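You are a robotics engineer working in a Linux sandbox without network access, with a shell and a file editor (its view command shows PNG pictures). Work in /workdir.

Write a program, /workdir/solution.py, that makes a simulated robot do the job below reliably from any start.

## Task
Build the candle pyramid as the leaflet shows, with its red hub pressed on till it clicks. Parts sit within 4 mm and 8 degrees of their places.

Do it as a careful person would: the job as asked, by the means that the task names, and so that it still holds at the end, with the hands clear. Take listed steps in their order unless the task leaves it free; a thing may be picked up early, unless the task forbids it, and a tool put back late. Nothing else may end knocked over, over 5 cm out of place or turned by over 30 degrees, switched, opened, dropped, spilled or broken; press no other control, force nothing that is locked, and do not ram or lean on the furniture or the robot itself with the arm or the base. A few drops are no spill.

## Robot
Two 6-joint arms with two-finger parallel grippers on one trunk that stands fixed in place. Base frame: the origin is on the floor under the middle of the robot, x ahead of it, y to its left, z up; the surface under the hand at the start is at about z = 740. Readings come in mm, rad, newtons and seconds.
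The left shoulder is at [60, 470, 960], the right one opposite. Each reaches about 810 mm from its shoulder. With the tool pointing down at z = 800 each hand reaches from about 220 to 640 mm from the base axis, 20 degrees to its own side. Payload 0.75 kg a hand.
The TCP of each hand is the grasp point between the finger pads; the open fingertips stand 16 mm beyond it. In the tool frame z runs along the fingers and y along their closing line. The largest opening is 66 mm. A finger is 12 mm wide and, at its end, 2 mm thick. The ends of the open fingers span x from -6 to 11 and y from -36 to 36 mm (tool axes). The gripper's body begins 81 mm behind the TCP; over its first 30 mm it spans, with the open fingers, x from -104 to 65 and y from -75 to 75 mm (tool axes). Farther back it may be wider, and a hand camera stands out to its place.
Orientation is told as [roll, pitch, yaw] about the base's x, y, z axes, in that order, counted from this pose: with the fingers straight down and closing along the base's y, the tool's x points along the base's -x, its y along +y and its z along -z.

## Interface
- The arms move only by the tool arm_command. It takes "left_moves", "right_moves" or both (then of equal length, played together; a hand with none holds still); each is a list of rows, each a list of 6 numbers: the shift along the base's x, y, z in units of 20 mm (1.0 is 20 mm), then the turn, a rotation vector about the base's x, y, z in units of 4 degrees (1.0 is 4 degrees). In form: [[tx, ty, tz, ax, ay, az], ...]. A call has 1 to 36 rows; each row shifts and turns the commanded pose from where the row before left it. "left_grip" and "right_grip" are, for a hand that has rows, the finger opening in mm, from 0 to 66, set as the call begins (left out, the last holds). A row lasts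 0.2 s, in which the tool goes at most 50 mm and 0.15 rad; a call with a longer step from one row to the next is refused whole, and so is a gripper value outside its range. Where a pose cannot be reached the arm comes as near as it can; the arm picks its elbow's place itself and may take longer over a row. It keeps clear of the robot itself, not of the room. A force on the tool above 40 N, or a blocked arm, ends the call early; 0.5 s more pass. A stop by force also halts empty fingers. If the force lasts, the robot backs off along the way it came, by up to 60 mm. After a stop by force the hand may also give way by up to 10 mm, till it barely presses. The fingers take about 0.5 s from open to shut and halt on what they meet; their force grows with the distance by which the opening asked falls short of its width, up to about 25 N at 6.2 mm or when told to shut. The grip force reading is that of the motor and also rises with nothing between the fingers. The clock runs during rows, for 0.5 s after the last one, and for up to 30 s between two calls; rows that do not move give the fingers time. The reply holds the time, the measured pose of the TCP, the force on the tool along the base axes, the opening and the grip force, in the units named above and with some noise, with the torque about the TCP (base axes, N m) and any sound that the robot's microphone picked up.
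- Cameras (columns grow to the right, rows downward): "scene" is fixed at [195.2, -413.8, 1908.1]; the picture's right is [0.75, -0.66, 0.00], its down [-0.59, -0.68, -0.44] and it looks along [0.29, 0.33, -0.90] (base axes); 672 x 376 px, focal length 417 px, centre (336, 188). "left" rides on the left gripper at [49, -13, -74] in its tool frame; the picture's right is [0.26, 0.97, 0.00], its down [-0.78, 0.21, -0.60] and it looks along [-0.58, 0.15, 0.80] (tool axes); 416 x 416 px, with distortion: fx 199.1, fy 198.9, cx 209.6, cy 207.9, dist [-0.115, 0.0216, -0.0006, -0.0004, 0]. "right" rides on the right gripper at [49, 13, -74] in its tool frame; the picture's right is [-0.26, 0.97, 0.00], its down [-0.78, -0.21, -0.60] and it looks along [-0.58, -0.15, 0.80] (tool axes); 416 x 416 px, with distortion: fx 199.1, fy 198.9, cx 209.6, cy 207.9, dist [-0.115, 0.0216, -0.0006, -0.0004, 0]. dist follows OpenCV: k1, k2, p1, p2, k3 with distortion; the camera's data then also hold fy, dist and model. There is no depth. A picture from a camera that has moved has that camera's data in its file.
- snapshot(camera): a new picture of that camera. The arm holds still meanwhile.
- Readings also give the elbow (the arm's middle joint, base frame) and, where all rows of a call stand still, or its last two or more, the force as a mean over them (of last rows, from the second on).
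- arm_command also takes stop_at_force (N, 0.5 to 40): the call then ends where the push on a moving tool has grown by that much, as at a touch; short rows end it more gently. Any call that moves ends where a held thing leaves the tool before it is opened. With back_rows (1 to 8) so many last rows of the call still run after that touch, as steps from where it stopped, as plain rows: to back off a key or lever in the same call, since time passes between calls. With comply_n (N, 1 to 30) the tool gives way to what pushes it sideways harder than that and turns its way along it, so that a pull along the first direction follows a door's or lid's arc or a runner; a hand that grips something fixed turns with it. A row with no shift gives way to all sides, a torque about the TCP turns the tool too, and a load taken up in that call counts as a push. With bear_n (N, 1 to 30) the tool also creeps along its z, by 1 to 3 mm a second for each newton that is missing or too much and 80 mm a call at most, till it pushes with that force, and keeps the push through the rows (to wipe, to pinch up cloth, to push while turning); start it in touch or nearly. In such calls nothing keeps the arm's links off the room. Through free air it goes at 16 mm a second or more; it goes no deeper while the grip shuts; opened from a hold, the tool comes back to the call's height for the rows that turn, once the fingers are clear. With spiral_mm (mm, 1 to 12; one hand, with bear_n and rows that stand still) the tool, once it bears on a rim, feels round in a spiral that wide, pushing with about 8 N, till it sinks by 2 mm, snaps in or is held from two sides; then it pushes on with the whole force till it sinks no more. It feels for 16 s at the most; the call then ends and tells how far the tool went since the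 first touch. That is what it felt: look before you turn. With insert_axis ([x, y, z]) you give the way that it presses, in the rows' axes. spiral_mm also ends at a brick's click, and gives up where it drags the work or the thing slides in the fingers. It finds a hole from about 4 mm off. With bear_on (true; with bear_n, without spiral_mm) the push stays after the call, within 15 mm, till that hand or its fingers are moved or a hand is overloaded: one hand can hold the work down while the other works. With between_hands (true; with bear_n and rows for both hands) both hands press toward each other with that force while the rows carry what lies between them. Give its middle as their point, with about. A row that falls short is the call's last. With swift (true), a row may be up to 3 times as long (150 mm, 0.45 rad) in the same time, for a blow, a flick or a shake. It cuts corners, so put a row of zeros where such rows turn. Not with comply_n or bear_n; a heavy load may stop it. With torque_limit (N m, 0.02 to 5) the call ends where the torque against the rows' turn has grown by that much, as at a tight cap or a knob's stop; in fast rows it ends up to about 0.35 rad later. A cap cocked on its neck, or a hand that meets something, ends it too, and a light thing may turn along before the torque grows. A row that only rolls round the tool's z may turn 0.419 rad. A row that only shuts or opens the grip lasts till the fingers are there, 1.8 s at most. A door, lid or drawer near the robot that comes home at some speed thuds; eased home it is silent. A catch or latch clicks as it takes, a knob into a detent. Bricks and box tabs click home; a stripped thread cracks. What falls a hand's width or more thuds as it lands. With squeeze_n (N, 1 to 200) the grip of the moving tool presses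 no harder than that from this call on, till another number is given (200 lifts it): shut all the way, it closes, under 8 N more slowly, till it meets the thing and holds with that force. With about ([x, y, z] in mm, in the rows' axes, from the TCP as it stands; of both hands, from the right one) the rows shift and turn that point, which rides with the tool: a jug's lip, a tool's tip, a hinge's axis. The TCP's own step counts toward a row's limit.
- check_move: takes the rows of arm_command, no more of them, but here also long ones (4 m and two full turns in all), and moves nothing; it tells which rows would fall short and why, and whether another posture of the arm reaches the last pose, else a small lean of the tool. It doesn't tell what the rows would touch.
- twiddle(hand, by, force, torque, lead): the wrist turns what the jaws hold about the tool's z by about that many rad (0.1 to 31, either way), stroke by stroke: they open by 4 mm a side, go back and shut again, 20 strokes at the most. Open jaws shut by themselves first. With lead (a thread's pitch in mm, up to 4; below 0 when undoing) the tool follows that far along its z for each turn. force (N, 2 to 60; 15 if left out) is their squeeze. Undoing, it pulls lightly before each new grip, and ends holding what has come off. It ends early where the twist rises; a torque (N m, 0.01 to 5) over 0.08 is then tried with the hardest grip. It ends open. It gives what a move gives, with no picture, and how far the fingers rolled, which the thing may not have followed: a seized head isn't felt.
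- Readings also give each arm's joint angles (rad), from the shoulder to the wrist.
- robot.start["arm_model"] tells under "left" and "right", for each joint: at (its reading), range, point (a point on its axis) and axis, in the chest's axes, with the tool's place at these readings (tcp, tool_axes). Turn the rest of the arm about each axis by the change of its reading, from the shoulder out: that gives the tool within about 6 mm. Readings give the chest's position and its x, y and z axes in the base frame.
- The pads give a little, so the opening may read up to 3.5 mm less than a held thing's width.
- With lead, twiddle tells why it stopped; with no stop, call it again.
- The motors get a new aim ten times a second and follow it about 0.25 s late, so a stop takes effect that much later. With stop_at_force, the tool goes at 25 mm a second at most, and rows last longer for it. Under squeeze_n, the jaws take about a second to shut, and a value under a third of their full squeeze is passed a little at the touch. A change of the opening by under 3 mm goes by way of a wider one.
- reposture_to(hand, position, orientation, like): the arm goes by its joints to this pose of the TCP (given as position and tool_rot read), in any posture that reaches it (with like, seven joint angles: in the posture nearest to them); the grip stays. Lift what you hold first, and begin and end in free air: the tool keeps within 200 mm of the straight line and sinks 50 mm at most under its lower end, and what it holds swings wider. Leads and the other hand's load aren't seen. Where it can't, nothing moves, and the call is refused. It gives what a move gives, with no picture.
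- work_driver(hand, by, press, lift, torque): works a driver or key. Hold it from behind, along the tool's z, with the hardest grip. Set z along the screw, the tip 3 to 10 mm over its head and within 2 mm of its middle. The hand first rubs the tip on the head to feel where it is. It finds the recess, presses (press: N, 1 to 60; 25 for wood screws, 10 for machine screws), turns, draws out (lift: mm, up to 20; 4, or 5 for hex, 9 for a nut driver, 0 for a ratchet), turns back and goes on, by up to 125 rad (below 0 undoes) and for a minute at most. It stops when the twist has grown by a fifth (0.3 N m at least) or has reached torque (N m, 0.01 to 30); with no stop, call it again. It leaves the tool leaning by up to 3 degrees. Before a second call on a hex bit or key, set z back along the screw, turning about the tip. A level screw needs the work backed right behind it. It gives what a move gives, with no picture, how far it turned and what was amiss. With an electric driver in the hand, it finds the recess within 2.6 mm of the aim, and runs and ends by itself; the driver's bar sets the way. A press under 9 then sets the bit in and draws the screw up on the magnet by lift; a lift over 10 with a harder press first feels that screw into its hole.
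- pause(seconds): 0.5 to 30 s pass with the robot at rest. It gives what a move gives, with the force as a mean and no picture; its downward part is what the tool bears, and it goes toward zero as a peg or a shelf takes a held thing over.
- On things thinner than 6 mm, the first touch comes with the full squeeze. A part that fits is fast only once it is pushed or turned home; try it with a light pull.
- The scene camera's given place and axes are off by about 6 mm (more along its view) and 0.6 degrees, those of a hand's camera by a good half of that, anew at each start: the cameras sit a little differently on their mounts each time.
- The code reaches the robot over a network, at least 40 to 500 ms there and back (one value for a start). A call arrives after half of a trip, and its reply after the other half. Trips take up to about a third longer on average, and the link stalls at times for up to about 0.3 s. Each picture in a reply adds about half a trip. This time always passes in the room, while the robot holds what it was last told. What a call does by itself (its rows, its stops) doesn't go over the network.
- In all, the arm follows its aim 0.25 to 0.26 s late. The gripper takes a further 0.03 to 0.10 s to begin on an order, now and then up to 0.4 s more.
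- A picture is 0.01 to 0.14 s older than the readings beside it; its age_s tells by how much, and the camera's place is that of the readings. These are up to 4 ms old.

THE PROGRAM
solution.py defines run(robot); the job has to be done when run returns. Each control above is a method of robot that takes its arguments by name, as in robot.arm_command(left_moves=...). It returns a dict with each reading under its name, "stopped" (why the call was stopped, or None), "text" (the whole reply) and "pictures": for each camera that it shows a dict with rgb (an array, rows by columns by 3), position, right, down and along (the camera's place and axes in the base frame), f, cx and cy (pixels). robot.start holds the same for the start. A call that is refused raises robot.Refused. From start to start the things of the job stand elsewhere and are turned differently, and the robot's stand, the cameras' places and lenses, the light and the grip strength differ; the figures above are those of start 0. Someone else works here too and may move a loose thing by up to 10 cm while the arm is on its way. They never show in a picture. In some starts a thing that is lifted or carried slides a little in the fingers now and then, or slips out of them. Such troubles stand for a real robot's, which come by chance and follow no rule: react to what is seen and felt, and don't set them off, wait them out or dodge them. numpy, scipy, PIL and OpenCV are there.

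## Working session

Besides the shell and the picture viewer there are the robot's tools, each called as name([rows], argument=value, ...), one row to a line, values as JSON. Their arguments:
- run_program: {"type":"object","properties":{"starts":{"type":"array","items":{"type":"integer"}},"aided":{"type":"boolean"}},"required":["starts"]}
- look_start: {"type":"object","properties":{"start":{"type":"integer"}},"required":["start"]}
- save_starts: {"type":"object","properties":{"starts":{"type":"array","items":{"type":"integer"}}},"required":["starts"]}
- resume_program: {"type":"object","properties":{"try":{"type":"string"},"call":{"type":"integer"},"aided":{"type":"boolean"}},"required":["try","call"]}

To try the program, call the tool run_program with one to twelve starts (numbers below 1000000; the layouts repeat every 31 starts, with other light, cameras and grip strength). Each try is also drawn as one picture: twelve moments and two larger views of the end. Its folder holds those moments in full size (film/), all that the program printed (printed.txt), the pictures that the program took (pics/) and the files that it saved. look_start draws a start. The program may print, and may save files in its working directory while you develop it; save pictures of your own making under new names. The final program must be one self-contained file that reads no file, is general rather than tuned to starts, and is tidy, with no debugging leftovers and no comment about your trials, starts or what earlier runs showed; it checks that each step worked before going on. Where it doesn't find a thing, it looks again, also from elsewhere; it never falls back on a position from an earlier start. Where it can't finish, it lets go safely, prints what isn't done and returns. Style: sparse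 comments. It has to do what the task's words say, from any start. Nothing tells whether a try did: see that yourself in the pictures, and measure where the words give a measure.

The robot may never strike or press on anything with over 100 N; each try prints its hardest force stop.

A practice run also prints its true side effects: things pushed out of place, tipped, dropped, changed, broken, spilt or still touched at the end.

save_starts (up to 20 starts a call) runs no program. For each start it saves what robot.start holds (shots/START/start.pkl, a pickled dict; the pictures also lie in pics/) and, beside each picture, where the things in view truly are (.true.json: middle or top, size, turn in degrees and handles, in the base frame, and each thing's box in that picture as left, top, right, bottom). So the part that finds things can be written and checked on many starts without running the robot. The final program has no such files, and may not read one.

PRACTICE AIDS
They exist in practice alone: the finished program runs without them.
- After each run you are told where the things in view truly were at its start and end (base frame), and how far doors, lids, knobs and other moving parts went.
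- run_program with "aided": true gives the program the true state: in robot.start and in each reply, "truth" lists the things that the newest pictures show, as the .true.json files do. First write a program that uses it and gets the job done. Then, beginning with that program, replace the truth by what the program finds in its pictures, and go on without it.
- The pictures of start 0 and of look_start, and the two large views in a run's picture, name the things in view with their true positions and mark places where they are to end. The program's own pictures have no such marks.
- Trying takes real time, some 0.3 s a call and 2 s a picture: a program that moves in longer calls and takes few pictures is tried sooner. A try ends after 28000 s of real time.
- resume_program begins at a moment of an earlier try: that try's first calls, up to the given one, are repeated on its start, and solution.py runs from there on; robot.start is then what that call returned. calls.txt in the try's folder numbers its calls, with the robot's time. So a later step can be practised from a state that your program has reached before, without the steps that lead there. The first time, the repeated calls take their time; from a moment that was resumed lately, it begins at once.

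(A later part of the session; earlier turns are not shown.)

View /workdir/v/a.png

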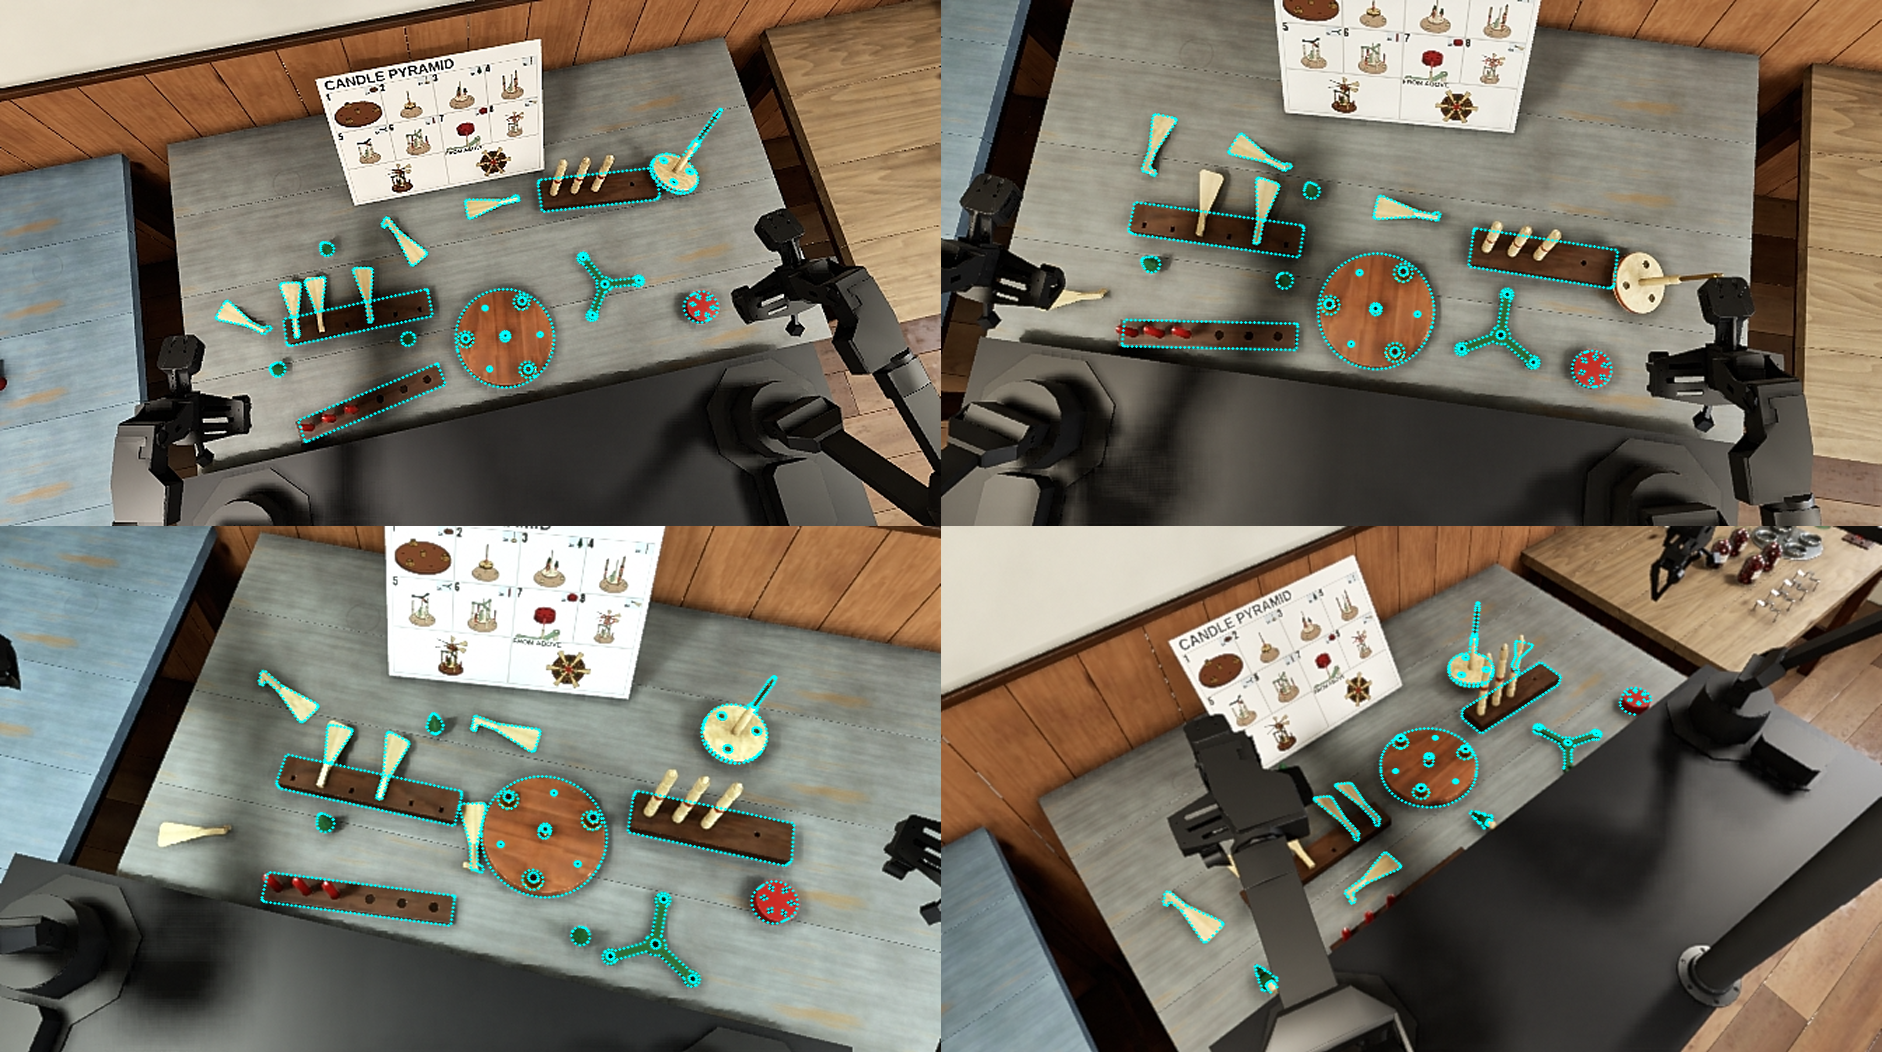

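```bash
cd /workdir; ls; wc -l src/*.py; cat src/a_math.py src/b_shape.py
```

```text
__pycache__
an1.py
an2.py
an3.py
an4.py
an5.py
ba.py
cal_005_start0.pkl
cal_007_start3.pkl
cal_007_start40.pkl
cal_007_start52.pkl
cal_011_start5.pkl
cal_011_start7.pkl
dev.py
devrun.py
g2.pkl
kin.py
lay.py
lay.txt
lay2.py
mkcal.py
mont.py
pics
runs
shots
sim0.py
solution.py
src
start0
t1.py
t10.py
t11.py
t12.py
t13.py
t14.py
t15.py
t2.py
t3.py
t4.py
t5.py
t6.py
t7.py
t8.py
t9.py
v
xlib.py
  148 src/a_math.py
  172 src/b_shape.py
   73 src/c_parts.py
  250 src/d_vision.py
  229 src/e_filter.py
  111 src/f_detect.py
   67 src/g_world.py
  183 src/h_motion.py
 1233 total
"""Builds the candle pyramid with two soft arms.

Every part has a 3D model whose outline is fitted to the pictures.  One Kalman filter holds the poses of all parts
and the errors of both arms, so each picture also calibrates the robot.  While one hand sets a part, the other
watches from the side.
"""
import base64
import functools
import itertools
import zlib

import cv2
import numpy as np
from scipy.sparse.csgraph import dijkstra
from scipy.spatial import ConvexHull

DEG = np.pi / 180
EX, EY, EZ = np.eye(3)
TABLE_Z = 740.0
HANDS = ("left", "right")
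OTHER = {"left": "right", "right": "left"}
norm = np.linalg.norm
cv2.setNumThreads(1)


# ---------------------------------------------------------------- poses

def vec(*values):
    return np.array(values, float)


def unit(v):
    return v / max(norm(v), 1e-12)


def cross(a, b):
    return vec(a[1] * b[2] - a[2] * b[1], a[2] * b[0] - a[0] * b[2], a[0] * b[1] - a[1] * b[0])


def skew(v):
    return np.array([[0, -v[2], v[1]], [v[2], 0, -v[0]], [-v[1], v[0], 0]], float)


def rot(w):
    return cv2.Rodrigues(np.asarray(w, float))[0]


def rotvec(R):
    w = vec(R[2, 1] - R[1, 2], R[0, 2] - R[2, 0], R[1, 0] - R[0, 1]) / 2
    s, c = norm(w), (np.trace(R) - 1) / 2
    if s < 1e-4 and c < 0:
        return cv2.Rodrigues(np.ascontiguousarray(R))[0].ravel()
    return w * (np.arctan2(s, c) / s if s > 1e-12 else 1.0)


def spin(axis, a):
    """Rotation matrices about a coordinate axis, for one angle or many."""
    j, k = (axis + 1) % 3, (axis + 2) % 3
    R = np.zeros(np.shape(a) + (3, 3))
    R[..., axis, axis] = 1
    R[..., j, j] = R[..., k, k] = np.cos(a)
    R[..., k, j] = np.sin(a)
    R[..., j, k] = -R[..., k, j]
    return R


def rot_x(a):
    return spin(0, a)


def rot_y(a):
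    return spin(1, a)


def rot_z(a):
    return spin(2, a)


def wrap(a, period=2 * np.pi):
    return (a + period / 2) % period - period / 2


def heading(v):
    return np.arctan2(v[1], v[0])


def level(a):
    return np.stack([np.cos(a), np.sin(a), 0 * a], -1)


def angle_between(a, b):
    return np.arctan2(norm(cross(a, b)), a @ b)


def turn_onto(a, b):
    return rot(unit(cross(a, b)) * angle_between(a, b))


class Pose:
    """One rigid pose, or an array of them."""
    __slots__ = ("p", "R")

    def __init__(self, p=(0, 0, 0), R=None):
        self.p = np.array(p, float)
        self.R = np.eye(3) if R is None else R
        if self.p.ndim > 1 or self.R.ndim > 2:
            count = np.broadcast_shapes(self.p.shape[:-1], self.R.shape[:-2])
            self.p, self.R = np.broadcast_to(self.p, count + (3,)), np.broadcast_to(self.R, count + (3, 3))

    def __mul__(self, other):
        return Pose(self.p + (self.R @ other.p[..., None])[..., 0], self.R @ other.R)

    def __getitem__(self, index):
        return Pose(self.p[index], self.R[index])

    def __call__(self, points):
        return np.asarray(points, float) @ self.R.swapaxes(-1, -2) + (self.p[..., None, :] if self.p.ndim > 1 else self.p)

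    def inv(self):
        return Pose(-(self.p[..., None, :] @ self.R)[..., 0, :], self.R.swapaxes(-1, -2))

    def local(self, points):
        return (np.asarray(points, float) - self.p) @ self.R

    def shifted(self, d):
        return Pose(self.p + d, self.R)

    def moved(self, twist):
        return Pose(self.p + twist[:3], rot(twist[3:]) @ self.R)

    def twist_to(self, other):
        return np.concatenate([other.p - self.p, rotvec(other.R @ self.R.T)])

    def tilt(self):
        return angle_between(self.R[:, 2], EZ)


def lever(arm):
    """Carries a twist to a point that lies `arm` away."""
    M = np.eye(6)
    M[:3, 3:] = -skew(arm)
    return M


def in_axes(R):
    M = np.zeros((6, 6))
    M[:3, :3] = M[3:, 3:] = R
    return M


# ---------------------------------------------------------------- solids

TABLE, WOOD, DARK, BRASS, CREAM, RED, GREEN, RACK, BLACK, PALE, ANY = range(11)


class Lathe:
    """A solid of revolution; the profile lists (radius, height, material from here on), anticlockwise."""

    def __init__(self, profile, xy=(0, 0)):
        rows, material = [], None
        for row in profile:
            material = row[2] if len(row) > 2 else material
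            rows.append((row[0], row[1], material))
        self.r, self.z, material = np.array(rows, float).T
        self.material = material[:-1].astype(int)
        self.origin = vec(*xy, 0)
        self.dr, self.dz = np.diff(self.r), np.diff(self.z)
        self.flat = np.abs(self.dz) < 1e-6
        self.slope = self.dr / np.where(self.flat, 1, self.dz)
        self.centre = self.origin + EZ * (self.z.min() + self.z.max()) / 2
        self.radius = np.hypot(self.r, self.z - self.centre[2]).max()

    def cast(self, eye, rays):
        o = eye - self.origin
        dx, dy, dz = rays[:, :1], rays[:, 1:2], rays[:, 2:]
        r_eye = self.r[:-1] + self.slope * (o[2] - self.z[:-1])
        a = dx * dx + dy * dy - (self.slope * dz) ** 2
        b = o[0] * dx + o[1] * dy - r_eye * self.slope * dz
        c = o[0] ** 2 + o[1] ** 2 - r_eye ** 2
        with np.errstate(all="ignore"):
            t = c / (np.sign(self.dz) * np.sqrt(b * b - a * c) - b)
            s = (o[2] + t * dz - self.z[:-1]) / self.dz
            f = self.flat
            if f.any():
                t[:, f] = tf = (self.z[:-1][f] - o[2]) / dz
                s[:, f] = (np.hypot(o[0] + tf * dx, o[1] + tf * dy) - self.r[:-1][f]) / self.dr[f]
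            t = np.where((s >= 0) & (s <= 1) & (t > 1), t, np.inf)
        return t.min(1), self.material[t.argmin(1)]

    def edges(self, eye, step):
        o = eye - self.origin
        rho, phi = np.hypot(o[0], o[1]) + 1e-9, heading(o)
        need = self.dz * self.r[:-1] + self.dr * (o[2] - self.z[:-1])
        points, tangents = [], []
        for i in np.flatnonzero(np.abs(need) < np.abs(self.dz) * rho):
            n = max(1, round(np.hypot(self.dr[i], self.dz[i]) / step))
            s = (np.arange(n)[:, None] + 0.5) / n
            half = np.arccos(need[i] / (self.dz[i] * rho))
            for out in (level(phi + half), level(phi - half)):
                along = out * self.dr[i] + EZ * self.dz[i]
                points.append(out * self.r[i] + EZ * self.z[i] + s * along)
                tangents.append(np.broadcast_to(along, (n, 3)))
        last = len(self.dz) - 1
        for i in np.flatnonzero(self.r > 0.8):
            n = max(12, int(2 * np.pi * self.r[i] / step))
            a = np.arange(n) * 2 * np.pi / n
            below, above = max(i - 1, 0), min(i, last)
            front = [self.dz[k] * rho * np.cos(a) > need[k] for k in (below, above)]
            plain = below != above and self.material[below] == self.material[above]
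            a = a[front[0] ^ front[1] if plain else front[0] | front[1]] + phi
            c, s = np.cos(a), np.sin(a)
            points.append(np.stack([self.r[i] * c, self.r[i] * s, 0 * a + self.z[i]], 1))
            tangents.append(np.stack([-s, c, 0 * a], 1))
        return np.concatenate(points) + self.origin, np.concatenate(tangents)

    def distance(self, points):
        d = points - self.origin
        r, z = np.hypot(d[:, :1], d[:, 1:2]) - self.r[:-1], d[:, 2:] - self.z[:-1]
        s = np.clip((r * self.dr + z * self.dz) / (self.dr ** 2 + self.dz ** 2), 0, 1)
        gap = np.hypot(r - s * self.dr, z - s * self.dz).min(1)
        inside = (((z > 0) != (z > self.dz)) & (r < self.slope * z)).sum(1) % 2 == 1
        return np.where(inside, -gap, gap)

    def corners(self):
        ring = np.array([level(a) for a in np.arange(12) * np.pi / 6])
        return np.concatenate([ring * r + EZ * z for r, z in zip(self.r, self.z)]) + self.origin


class Convex:
    def __init__(self, points, material):
        self.points = np.array(points, float)
        hull = ConvexHull(self.points)
        _, first, face = np.unique(hull.equations.round(3) + 0.0, axis=0, return_index=True, return_inverse=True)
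        face = face.ravel()
        self.normals, self.offsets = hull.equations[first, :3], hull.equations[first, 3]
        lines = [(np.delete(tri, k), (face[i], face[j])) for i, tri in enumerate(hull.simplices)
                 for k, j in enumerate(hull.neighbors[i]) if face[i] < face[j]]
        self.ends = self.points[np.array([line[0] for line in lines])]
        self.faces = np.array([line[1] for line in lines])
        self.material = material
        self.centre = (self.points.min(0) + self.points.max(0)) / 2
        self.radius = norm(self.points - self.centre, axis=1).max()

    def cast(self, eye, rays):
        rate = rays @ self.normals.T
        with np.errstate(all="ignore"):
            t = -(self.normals @ eye + self.offsets) / rate
        enter, leave = np.where(rate < 0, t, -np.inf).max(1), np.where(rate > 0, t, np.inf).min(1)
        return np.where((enter <= leave) & (enter > 0), enter, np.inf), np.full(len(rays), self.material)

    def edges(self, eye, step):
        front = (self.normals @ eye + self.offsets > 0)[self.faces]
        ends = self.ends[front[:, 0] ^ front[:, 1]]
        along = ends[:, 1] - ends[:, 0]
        count = np.round(norm(along, axis=1) / step + 0.2).astype(int)
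        line = np.repeat(np.arange(len(ends)), count)
        s = (np.arange(len(line)) - (np.cumsum(count) - count)[line] + 0.5) / count[line]
        return ends[line, 0] + s[:, None] * along[line], along[line]

    def distance(self, points):
        return (points @ self.normals.T + self.offsets).max(1)

    def corners(self):
        return self.points


def box(x, y, z, material, pose=Pose()):
    return Convex(pose(list(itertools.product(x, y, z))), material)


def spot(radius, z, xy=(0, 0), material=DARK):
    return Lathe([(radius, z + 0.05, material), (0, z + 0.05)], xy)


class Shape:
    def __init__(self, *pieces):
        self.pieces = pieces
        self.corners = np.concatenate([piece.corners() for piece in pieces])
        self.centre = (self.corners.min(0) + self.corners.max(0)) / 2
        self.radius = norm(self.corners - self.centre, axis=1).max() * 1.02

    def skin(self):
        """Points spread over the surface."""
        eyes = self.centre + 1000 * np.array([*itertools.product((-1, 1), repeat=3), EX, EY, EZ])
        points = np.concatenate([piece.edges(eye, 4)[0] for piece in self.pieces for eye in eyes])
        return points[np.unique((points / 7).round(), axis=0, return_index=True)[1]]

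    def distance(self, points, limit):
        """Distance of each point from the solid, exact up to its limit."""
        result = limit.copy()
        for piece in self.pieces:
            near = np.flatnonzero(norm(points - piece.centre, axis=1) - piece.radius < result)
            if len(near):
                result[near] = np.minimum(result[near], piece.distance(points[near]))
        return result


def passes(ball, eye, rays):
    d = ball.centre - eye
    gap = d @ d - ball.radius ** 2
    return np.flatnonzero(rays @ d > (np.sqrt(gap) if gap > 0 else -np.inf))


def cast(scene, eye, rays):
    """Distance, scene index and material that each unit ray meets first; the scene lists (shape, pose)."""
    depth = np.full(len(rays), np.inf)
    owner, material = np.full(len(rays), -1), np.full(len(rays), ANY)
    for k, (shape, pose) in enumerate(scene):
        o, local = pose.local(eye), rays @ pose.R
        near = passes(shape, o, local)
        local = local[near]
        for piece in shape.pieces if len(near) else ():
            some = passes(piece, o, local)
            if len(some):
                t, m = piece.cast(o, local[some])
                nearer = t < depth[near[some]]
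                hit = near[some][nearer]
                depth[hit], owner[hit], material[hit] = t[nearer], k, m[nearer]
    return depth, owner, material
```

```bash
cd /workdir; cat src/c_parts.py src/d_vision.py
```

```text
# ---------------------------------------------------------------- the parts (mm, z up as they stand)

PIXEL_ORIGIN = -0.5


def ring(radius, first, count=3):
    return [radius * level(first * DEG + 2 * np.pi * k / count)[:2] for k in range(count)]


PILLAR_HOLES, CUPS = ring(72, 90), ring(80, 30)
BASE = Shape(
    Lathe([(0, 0, WOOD), (98, 0), (100, 2), (100, 17), (97, 19.7), (0, 19.7)]),
    Lathe([(8.8, 19.7, BRASS), (8.8, 40), (5.4, 40, DARK), (0, 40)]),
    *[spot(4.1, 19.7, xy) for xy in PILLAR_HOLES],
    *[Lathe([(14, 19.7, BRASS), (16, 22), (9.5, 22), (9.5, 36), (7.4, 36, DARK), (0, 36)], xy) for xy in CUPS])
PILLAR = Shape(Lathe([(0, 0, CREAM), (2, 0), (3.8, 3), (3.8, 12), (8, 12), (8, 26), (6.5, 29), (7.5, 36), (7.5, 81, RED), (7.5, 92, CREAM),
                      (7.5, 138), (6.5, 145), (8, 148), (8, 162), (3.8, 162), (3.8, 171), (2, 174), (0, 174)]))
YOKE = Shape(
    Lathe([(0, 0, GREEN), (15, 0), (15, 10), (6.7, 10, DARK), (0, 10)]),
    *[Lathe([(0, 0, GREEN), (10, 0), (10, 10), (5.5, 10, DARK), (0, 10)], xy) for xy in PILLAR_HOLES],
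    *[box((12, 65), (-6.1, 6.1), (0.5, 9.5), GREEN, Pose(R=rot_z(heading(xy)))) for xy in PILLAR_HOLES])


TREE_HOLES = ring(35.5, 0)
TURNTABLE = Shape(
    Lathe([(0, 0, BRASS), (3, 0), (4, 1), (4, 20), (0, 20)]),
    Lathe([(0, 20, CREAM), (51, 20), (52, 21), (52, 23.5, RED), (52, 30.5, CREAM), (52, 33), (51, 34), (0, 34)]),
    Lathe([(0, 34, CREAM), (7, 34), (7, 104), (5.6, 108), (7.3, 116), (7, 121), (4, 126), (0, 126)]),
    Lathe([(0, 126, BRASS), (4, 126), (4, 196), (2.5, 208), (0, 208)]),
    *[spot(7, 34, xy) for xy in TREE_HOLES])
TREE = Shape(Lathe([(0, 0, CREAM), (6, 0), (6, 18, GREEN), (13.7, 18), (13.7, 19), (7.5, 33), (10.5, 33), (5.3, 46), (7.5, 46), (0.7, 64), (0, 64)]))
CANDLE = Shape(Lathe([(0, 0, RED), (6, 0), (7, 1), (7, 68), (2, 75), (0, 75)]))
SLOT_RADIUS = 20.5
HUB = Shape(Lathe([(0, 0, RED), (30, 0), (30, 26), (0, 26)]),
            *[box((SLOT_RADIUS - 4.5, SLOT_RADIUS + 4.5), (-3, 3), (25.9, 26.05), DARK, Pose(R=rot_z(k * np.pi / 3))) for k in range(6)])
VANE = Shape(
    box((-6, 40), (-4, 4), (0, 8), CREAM), box((-4.2, 4.2), (-2.7, 2.7), (-17, 0), CREAM),
    Convex(Pose((0, 0, 4), rot_x(35 * DEG))([(x, side * y, z) for x, y in ((36, 5), (104, 22), (108.5, 20.5), (110, 17))
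                                             for side in (-1, 1) for z in (-1.3, 1.3)]), CREAM))
RACKS = [Shape(box((-x / 2, x / 2), (-y / 2, y / 2), (0, z), RACK)) for x, y, z in ((252, 64, 26), (296, 44, 16), (300, 53, 24))]


def fingers(width):
    blade = vec((-1.5, 0, 16), (8.05, 0, 16), (-1.5, 2.55, 16), (8.05, 2.55, 16),
                (-21.9, 5.7, -40), (19.5, 5.7, -40), (-21.9, 26.7, -40), (19.5, 26.7, -40))
    return Shape(*[Convex((blade + EY * width / 2) * (1, side, 1), BLACK) for side in (-1, 1)])


def hand_body(width):
    root = vec((-22.5, 5, -39), (21, 5, -39), (-22.5, 27, -39), (21, 28, -39),
               (-30, 6, -56), (29, 6, -52), (-30, 30, -56), (29, 31, -52),
               (-28, 6, -74), (24, 6, -74), (-28, 29, -74), (24, 29, -74))
    return Shape(*[Convex((root + EY * width / 2) * (1, side, 1), BLACK) for side in (-1, 1)],
                 box((-30, 22), (-77, 77), (-97, -72), BLACK), box((-36, 22), (-30, 30), (-230, -97), BLACK),
                 box((-114, -36), (-25, 25), (-136, -97), BLACK))


def hand_balls(width):
    """The gripper as balls (x, y, z, radius), with a margin that grows away from the fingertips."""
    balls = [(52, y, -79, 19) for y in (-13, 13)] + [(32, 0, -86, 14), (-52, 0, -124, 18), (-10, 0, -115, 38), (-10, 0, -152, 42)]
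    balls += [(x, y, -84, 19) for x in (-17, 8) for y in np.linspace(-64, 64, 7)]
    balls += [(x, y, -116, 24) for x in (-97, -76) for y in (-11, 11)]
    for back in (1.8, 7, 14, 24, 36, 51, 68):
        r = min(1.4 + 0.18 * back, 14)
        balls += [(x, side * (width / 2 + min(0.1 * back, 6) + r), 16 - back, r) for side in (-1, 1)
                  for x in np.linspace(-1.5 - 0.365 * back + 0.8 * r, 8.05 + 0.25 * back - 0.8 * r, 3)]
    return np.array(balls)


STAND = Shape(box((-400, 178), (-640, 640), (0, 838), BLACK),
              *[Lathe([(0, 836, BLACK), (105, 836), (75, 900), (60, 1010), (0, 1010)], (60, y)) for y in (-470, 470)])


# ---------------------------------------------------------------- pictures

LEVELS = 40


def colour_features(balanced):
    r, g, b = np.moveaxis(np.log(balanced + 0.06), -1, 0)
    return np.stack([2 * (r - g), 2 * (b - g), (r + g + b) / 3], -1)


def material_table():
    """How likely each material is for each white-balanced colour."""
    axis = ((np.arange(LEVELS) + 0.5) / LEVELS) ** 2 * 2.8
    x = colour_features(np.stack(np.meshgrid(axis, axis, axis, indexing="ij"), -1).reshape(-1, 3))
    weights = np.frombuffer(zlib.decompress(base64.b85decode(COLOUR_NET)), np.float16).astype(float)
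    for n in (24, 24, ANY):
        layer, weights = np.split(weights, [(x.shape[1] + 1) * n])
        layer = layer.reshape(-1, n)
        x = x @ layer[:-1] + layer[-1]
        x = np.exp(x - x.max(1, keepdims=True)) if n == ANY else np.tanh(x)
    return (x / x.sum(1, keepdims=True)).astype(np.float32)


class Picture:
    materials = None

    def __init__(self, name, data):
        self.name = name
        self.rgb = np.asarray(data["rgb"])[..., :3].astype(np.float32)
        self.size = np.array(self.rgb.shape[1::-1])
        self.f = vec(data["f"], data.get("fy", data["f"]))
        self.c = vec(data["cx"], data["cy"]) + PIXEL_ORIGIN
        self.dist = np.array(data.get("dist", [0] * 5), float)
        u, _, vt = np.linalg.svd(np.array([data["right"], data["down"], data["along"]], float).T)
        self.told = self.pose = Pose(data["position"], u @ vt)
        self.white = vec(130, 130, 130)

    def pixels(self, flat):
        """From points of the ideal image plane to pixels."""
        k1, k2, p1, p2, k3 = self.dist
        x, y = flat[..., 0], flat[..., 1]
        r2 = x * x + y * y
        gain = 1 + r2 * (k1 + r2 * (k2 + r2 * k3))
        return np.stack([x * gain + 2 * p1 * x * y + p2 * (r2 + 2 * x * x),
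                         y * gain + 2 * p2 * x * y + p1 * (r2 + 2 * y * y)], -1) * self.f + self.c

    def project(self, points):
        local = self.pose.local(points)
        return self.pixels(np.clip(local[..., :2] / np.maximum(local[..., 2:], 1), -3, 3))

    def inside(self, uv, margin=3):
        return ((uv > margin) & (uv < self.size - 1 - margin)).all(-1)

    def rays_flat(self, flat):
        d = np.concatenate([flat, np.ones((len(flat), 1))], 1)
        return d / norm(d, axis=1, keepdims=True) @ self.pose.R.T

    def rays(self, uv):
        uv = np.asarray(uv, float).reshape(-1, 2)
        flat = (uv - self.c) / self.f
        for _ in range(12 if self.dist.any() else 0):
            flat = flat + (uv - self.pixels(flat)) / self.f
        return self.rays_flat(flat)

    def on_plane(self, uv, z):
        d = self.rays(uv)
        return self.pose.p + d * ((z - self.pose.p[2]) / np.minimum(d[:, 2:], -1e-3))

    def sample(self, uv):
        uv = uv.astype(np.float32)
        return cv2.remap(self.rgb, uv[..., 0], uv[..., 1], cv2.INTER_CUBIC, borderMode=cv2.BORDER_REPLICATE)

    def table_colour(self):
        grid = np.stack(np.meshgrid(np.arange(240, 680, 12), np.arange(-580, 580, 12), [TABLE_Z]), -1).reshape(-1, 3)
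        uv = self.project(grid)
        u, v = uv[self.inside(uv)].astype(int).T
        rgb = self.rgb[v, u]
        grey = rgb[(rgb.min(1) > 0.68 * rgb.max(1)) & (rgb[:, 1] > 60) & (rgb[:, 1] < 215)]
        if len(grey) < 150:
            return None
        return np.median(grey / grey[:, 1:2], 0) * np.percentile(grey[:, 1], 65)

    def classify(self, rgb):
        """Index into the table of materials."""
        k = (np.sqrt(np.maximum(rgb, 0) / (2.8 * self.white).astype(np.float32)) * LEVELS).astype(int)
        k = np.minimum(k, LEVELS - 1)
        return (k[..., 0] * LEVELS + k[..., 1]) * LEVELS + k[..., 2]

    def codes(self):
        return self.classify(self.rgb)

    def chance(self, material):
        return Picture.materials[:, material][self.codes]

    def lookup(self, image, points, outside=0.0):
        """Values of an image of this size where the points appear."""
        uv = self.project(points).astype(np.float32).reshape(-1, points.shape[-2], 2)
        return np.concatenate([cv2.remap(image, part, None, cv2.INTER_LINEAR, borderValue=outside)
                               for part in np.split(uv, range(30000, len(uv), 30000))]).reshape(points.shape[:-1])

    def cover(self, shape, pose, grow):
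        """A mask of the solid."""
        mask = np.zeros(self.size[::-1], np.uint8)
        for piece in shape.pieces:
            points = pose(piece.corners())
            points = points[self.pose.local(points)[:, 2] > 8]
            if len(points) > 2:
                cv2.fillConvexPoly(mask, cv2.convexHull(self.project(points).round().astype(np.int32)), 1)
        return cv2.dilate(mask, np.ones((2 * grow + 1,) * 2, np.uint8)) > 0


class Outline:
    """The visible borders between materials on one solid of a scene, as the picture should show them."""

    def __init__(self, pic, scene, index, spacing=3.0):
        shape, pose = scene[index]
        eye = pose.local(pic.pose.p)
        step = [spacing * max(norm(piece.centre - eye), 60) / pic.f[0] for piece in shape.pieces]
        edges = [piece.edges(eye, s) for piece, s in zip(shape.pieces, step)]
        points, tangents = (np.concatenate(part) for part in zip(*edges))
        to_camera = pic.pose.inv() * pose
        local, along = to_camera(points), tangents @ to_camera.R.T
        flat = local[:, :2] / np.maximum(local[:, 2:], 1)
        keep = (local[:, 2] > 15) & pic.inside(pic.pixels(flat), 5)
        points, local, along, flat = points[keep], local[keep], along[keep], flat[keep]
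        along = along[:, :2] - flat * along[:, 2:]
        normals = along[:, ::-1] * (1, -1) / (norm(along, axis=1, keepdims=True) + 1e-12)
        probes = flat + normals * vec(-1.3, -0.25, 0.25, 1.3)[:, None, None] / pic.f[0]
        depth, owner, material = (a.reshape(4, -1) for a in cast(scene, pic.pose.p, pic.rays_flat(probes.reshape(-1, 2))))
        distance = norm(local, axis=1)
        own = (owner[1:3] == index) & (np.abs(depth[1:3] - distance) < 4 + 0.02 * distance)
        flip = own[1] & (~own[0] | (material[1] == DARK))
        normals[flip] *= -1
        material[:, flip], owner[:, flip], depth[:, flip] = material[::-1, flip], owner[::-1, flip], depth[::-1, flip]
        keep = (own.any(0) & (material[1] != material[2]) & (material[0] != material[2]) & (material[1] != material[3])
                & (depth[2] > distance - 4 - 0.02 * distance) & (material[2] != BLACK) & (material[3] != BLACK)
                & (material[0] != BLACK) | own.any(0) & (material[1] == BLACK) & (owner[2] < 0) & (owner[3] < 0))
        self.points, self.flat, self.normals = points[keep], flat[keep], normals[keep]
        self.inner, self.outer = material[1, keep], material[2, keep]
        self.offsets, self.strength = np.zeros((2, 2, len(self.points)))

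    def search(self, pic, reach):
        """Looks along each normal for such a border; keeps the two best places."""
        n = len(self.points)
        if not n:
            return
        reach = int(np.ceil(2 * reach))
        t = np.arange(-reach - 6, reach + 7) / 2
        side = self.normals[:, ::-1] * (1, -1) / pic.f[0]
        line = self.flat[:, None] + self.normals[:, None] * t[:, None] / pic.f[0]
        rgb = (pic.sample(pic.pixels(line + 0.6 * side[:, None])) + pic.sample(pic.pixels(line - 0.6 * side[:, None]))) / 2
        codes = pic.classify(rgb)
        inner = Picture.materials[codes, self.inner[:, None]]
        known = (self.outer != ANY)[:, None]
        outer = np.where(known, Picture.materials[codes, np.minimum(self.outer, ANY - 1)[:, None]], 1 - inner)
        m = 2 * reach + 1
        before = np.maximum(inner[:, 2:2 + m], inner[:, 4:4 + m])
        after = np.maximum(outer[:, 8:8 + m], outer[:, 10:10 + m])
        leaves = 1 - np.minimum(inner[:, 8:8 + m], inner[:, 10:10 + m])
        light = rgb.mean(2) + 8
        darker = np.clip(3 - 3 * np.minimum(light[:, 8:8 + m], light[:, 10:10 + m]) / light[:, 3:3 + m], 0, 1)
        hole = self.outer == DARK
        after[hole] = leaves[hole] = darker[hole]
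        colour = rgb / pic.white.astype(np.float32)
        colour = colour - 0.6 * colour.mean(2, keepdims=True)
        slope = norm(colour[:, 2:] - colour[:, :-2], axis=2)
        low, mid, high = slope[:, 4:4 + m], slope[:, 5:5 + m], slope[:, 6:6 + m]
        score = np.minimum(mid / 0.06, 1) * np.sqrt(before * (0.7 * after + 0.3 * leaves)) * (mid >= low) * (mid > high)
        score = score * (0.75 + 0.25 * mid / (mid.max(1, keepdims=True) + 1e-6))
        rows = np.arange(n)
        for k in range(2):
            best = score.argmax(1)
            a, b, c = low[rows, best], mid[rows, best], high[rows, best]
            self.offsets[k] = t[best + 6] + np.clip(0.25 * (c - a) / np.maximum(2 * b - a - c, 1e-6), -0.3, 0.3)
            self.strength[k] = score[rows, best]
            score[rows, best] = 0
        self.strength[self.strength < 0.25] = 0

    def misfit(self, camera, pose, f, scale):
        """Residuals in pixels, their weights, and their slopes for a twist of the solid about its origin."""
        arms = self.points @ pose.R.T
        local = camera.local(arms + pose.p)
        z = np.maximum(local[:, 2:], 5)
        flat = local[:, :2] / z
        both = ((flat - self.flat) * self.normals).sum(1) * f - self.offsets
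        fit = self.strength / (1 + (both / scale) ** 2) ** 2
        pick = fit[1] > fit[0]
        g = np.concatenate([self.normals, -(self.normals * flat).sum(1, keepdims=True)], 1) * f / z @ camera.R.T
        return np.where(pick, both[1], both[0]), fit.max(0), np.concatenate([g, np.cross(arms, g)], 1)

    def slide(self, pic, reach):
        """Coarse search: the shift in the picture at which the outline best encloses its colours."""
        reach = int(reach)
        pad, side = reach + 8, 2 * reach + 1
        score = np.zeros((side, side), np.float32)
        plain = np.flatnonzero(self.inner != DARK)
        plain = plain[::1 + len(plain) // 120]
        for material in set(self.inner[plain]):
            chance = np.pad(cv2.GaussianBlur(pic.chance(material), (0, 0), 1.2), pad, mode="edge")
            some = plain[self.inner[plain] == material]
            for way in (-1, 1):
                for u, v in pic.pixels(self.flat[some] + way * 2.2 * self.normals[some] / pic.f[0]).round().astype(int) + 8:
                    score -= way * chance[v:v + side, u:u + side]
        steps = np.arange(-reach, reach + 1)
        score = score / max(len(plain), 1) - 0.12 * (steps ** 2 + steps[:, None] ** 2) / reach ** 2
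        shift = steps[list(np.unravel_index(score.argmax(), score.shape)[::-1])]
        uv = pic.pixels(self.flat)
        moved = pic.rays(uv + shift) @ pic.pose.R
        self.offsets = np.tile(((moved[:, :2] / moved[:, 2:] - self.flat) * self.normals).sum(1) * pic.f[0], (2, 1))
        self.strength = np.ones_like(self.offsets)


class Fit:
    """One solid of a scene fitted to a picture; `spread` is the covariance of its pose relative to the camera."""

    def __init__(self, pic, scene, index, spread):
        scene = list(scene)
        shape, start = scene[index]
        self.pose, self.count, self.support = start, 0, 0.0
        outline = Outline(pic, scene, index)
        if len(outline.points) < 8:
            return
        slopes = outline.misfit(pic.pose, start, pic.f[0], 1)[2]
        self.doubt = doubt = np.sqrt(((slopes @ spread) * slopes).sum(1).mean())
        stages = [None, 7, 4, 2] if doubt > 2.5 else [6, 3, 2] if doubt > 1.2 else [3, 2]
        prior, drawn = np.linalg.inv(spread), start
        for reach in stages:
            if norm(self.pose(shape.corners[::5]) - drawn(shape.corners[::5]), axis=1).max() > 0.8:
                scene[index], drawn = (shape, self.pose), self.pose
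                outline = Outline(pic, scene, index)
                if len(outline.points) < 8:
                    return
            if reach:
                outline.search(pic, reach)
            else:
                outline.slide(pic, min(4.5 * doubt, 70))
            for k in range(4 if reach else 2):
                r, w, slopes = outline.misfit(pic.pose, self.pose, pic.f[0], max(0.8, reach / (1.2 + k)) if reach else 200)
                w = w * (4 / max(1, reach - 2) if reach else 0.05)
                # Blur and lighting widen or narrow a whole outline a little; that offset is left free.
                common, total = slopes.T @ w, w.sum() + 30
                self.weight = slopes.T * w @ slopes - np.outer(common, common) / total
                self.pull = common * (w @ r) / total - slopes.T @ (w * r)
                step = np.linalg.solve(self.weight + prior, self.pull - prior @ start.twist_to(self.pose))
                self.pose, self.pull = self.pose.moved(step), self.pull - self.weight @ step
        self.outline, self.count = outline, len(r)
        self.support = np.mean((w > 0) & (np.abs(r) < 1))
```

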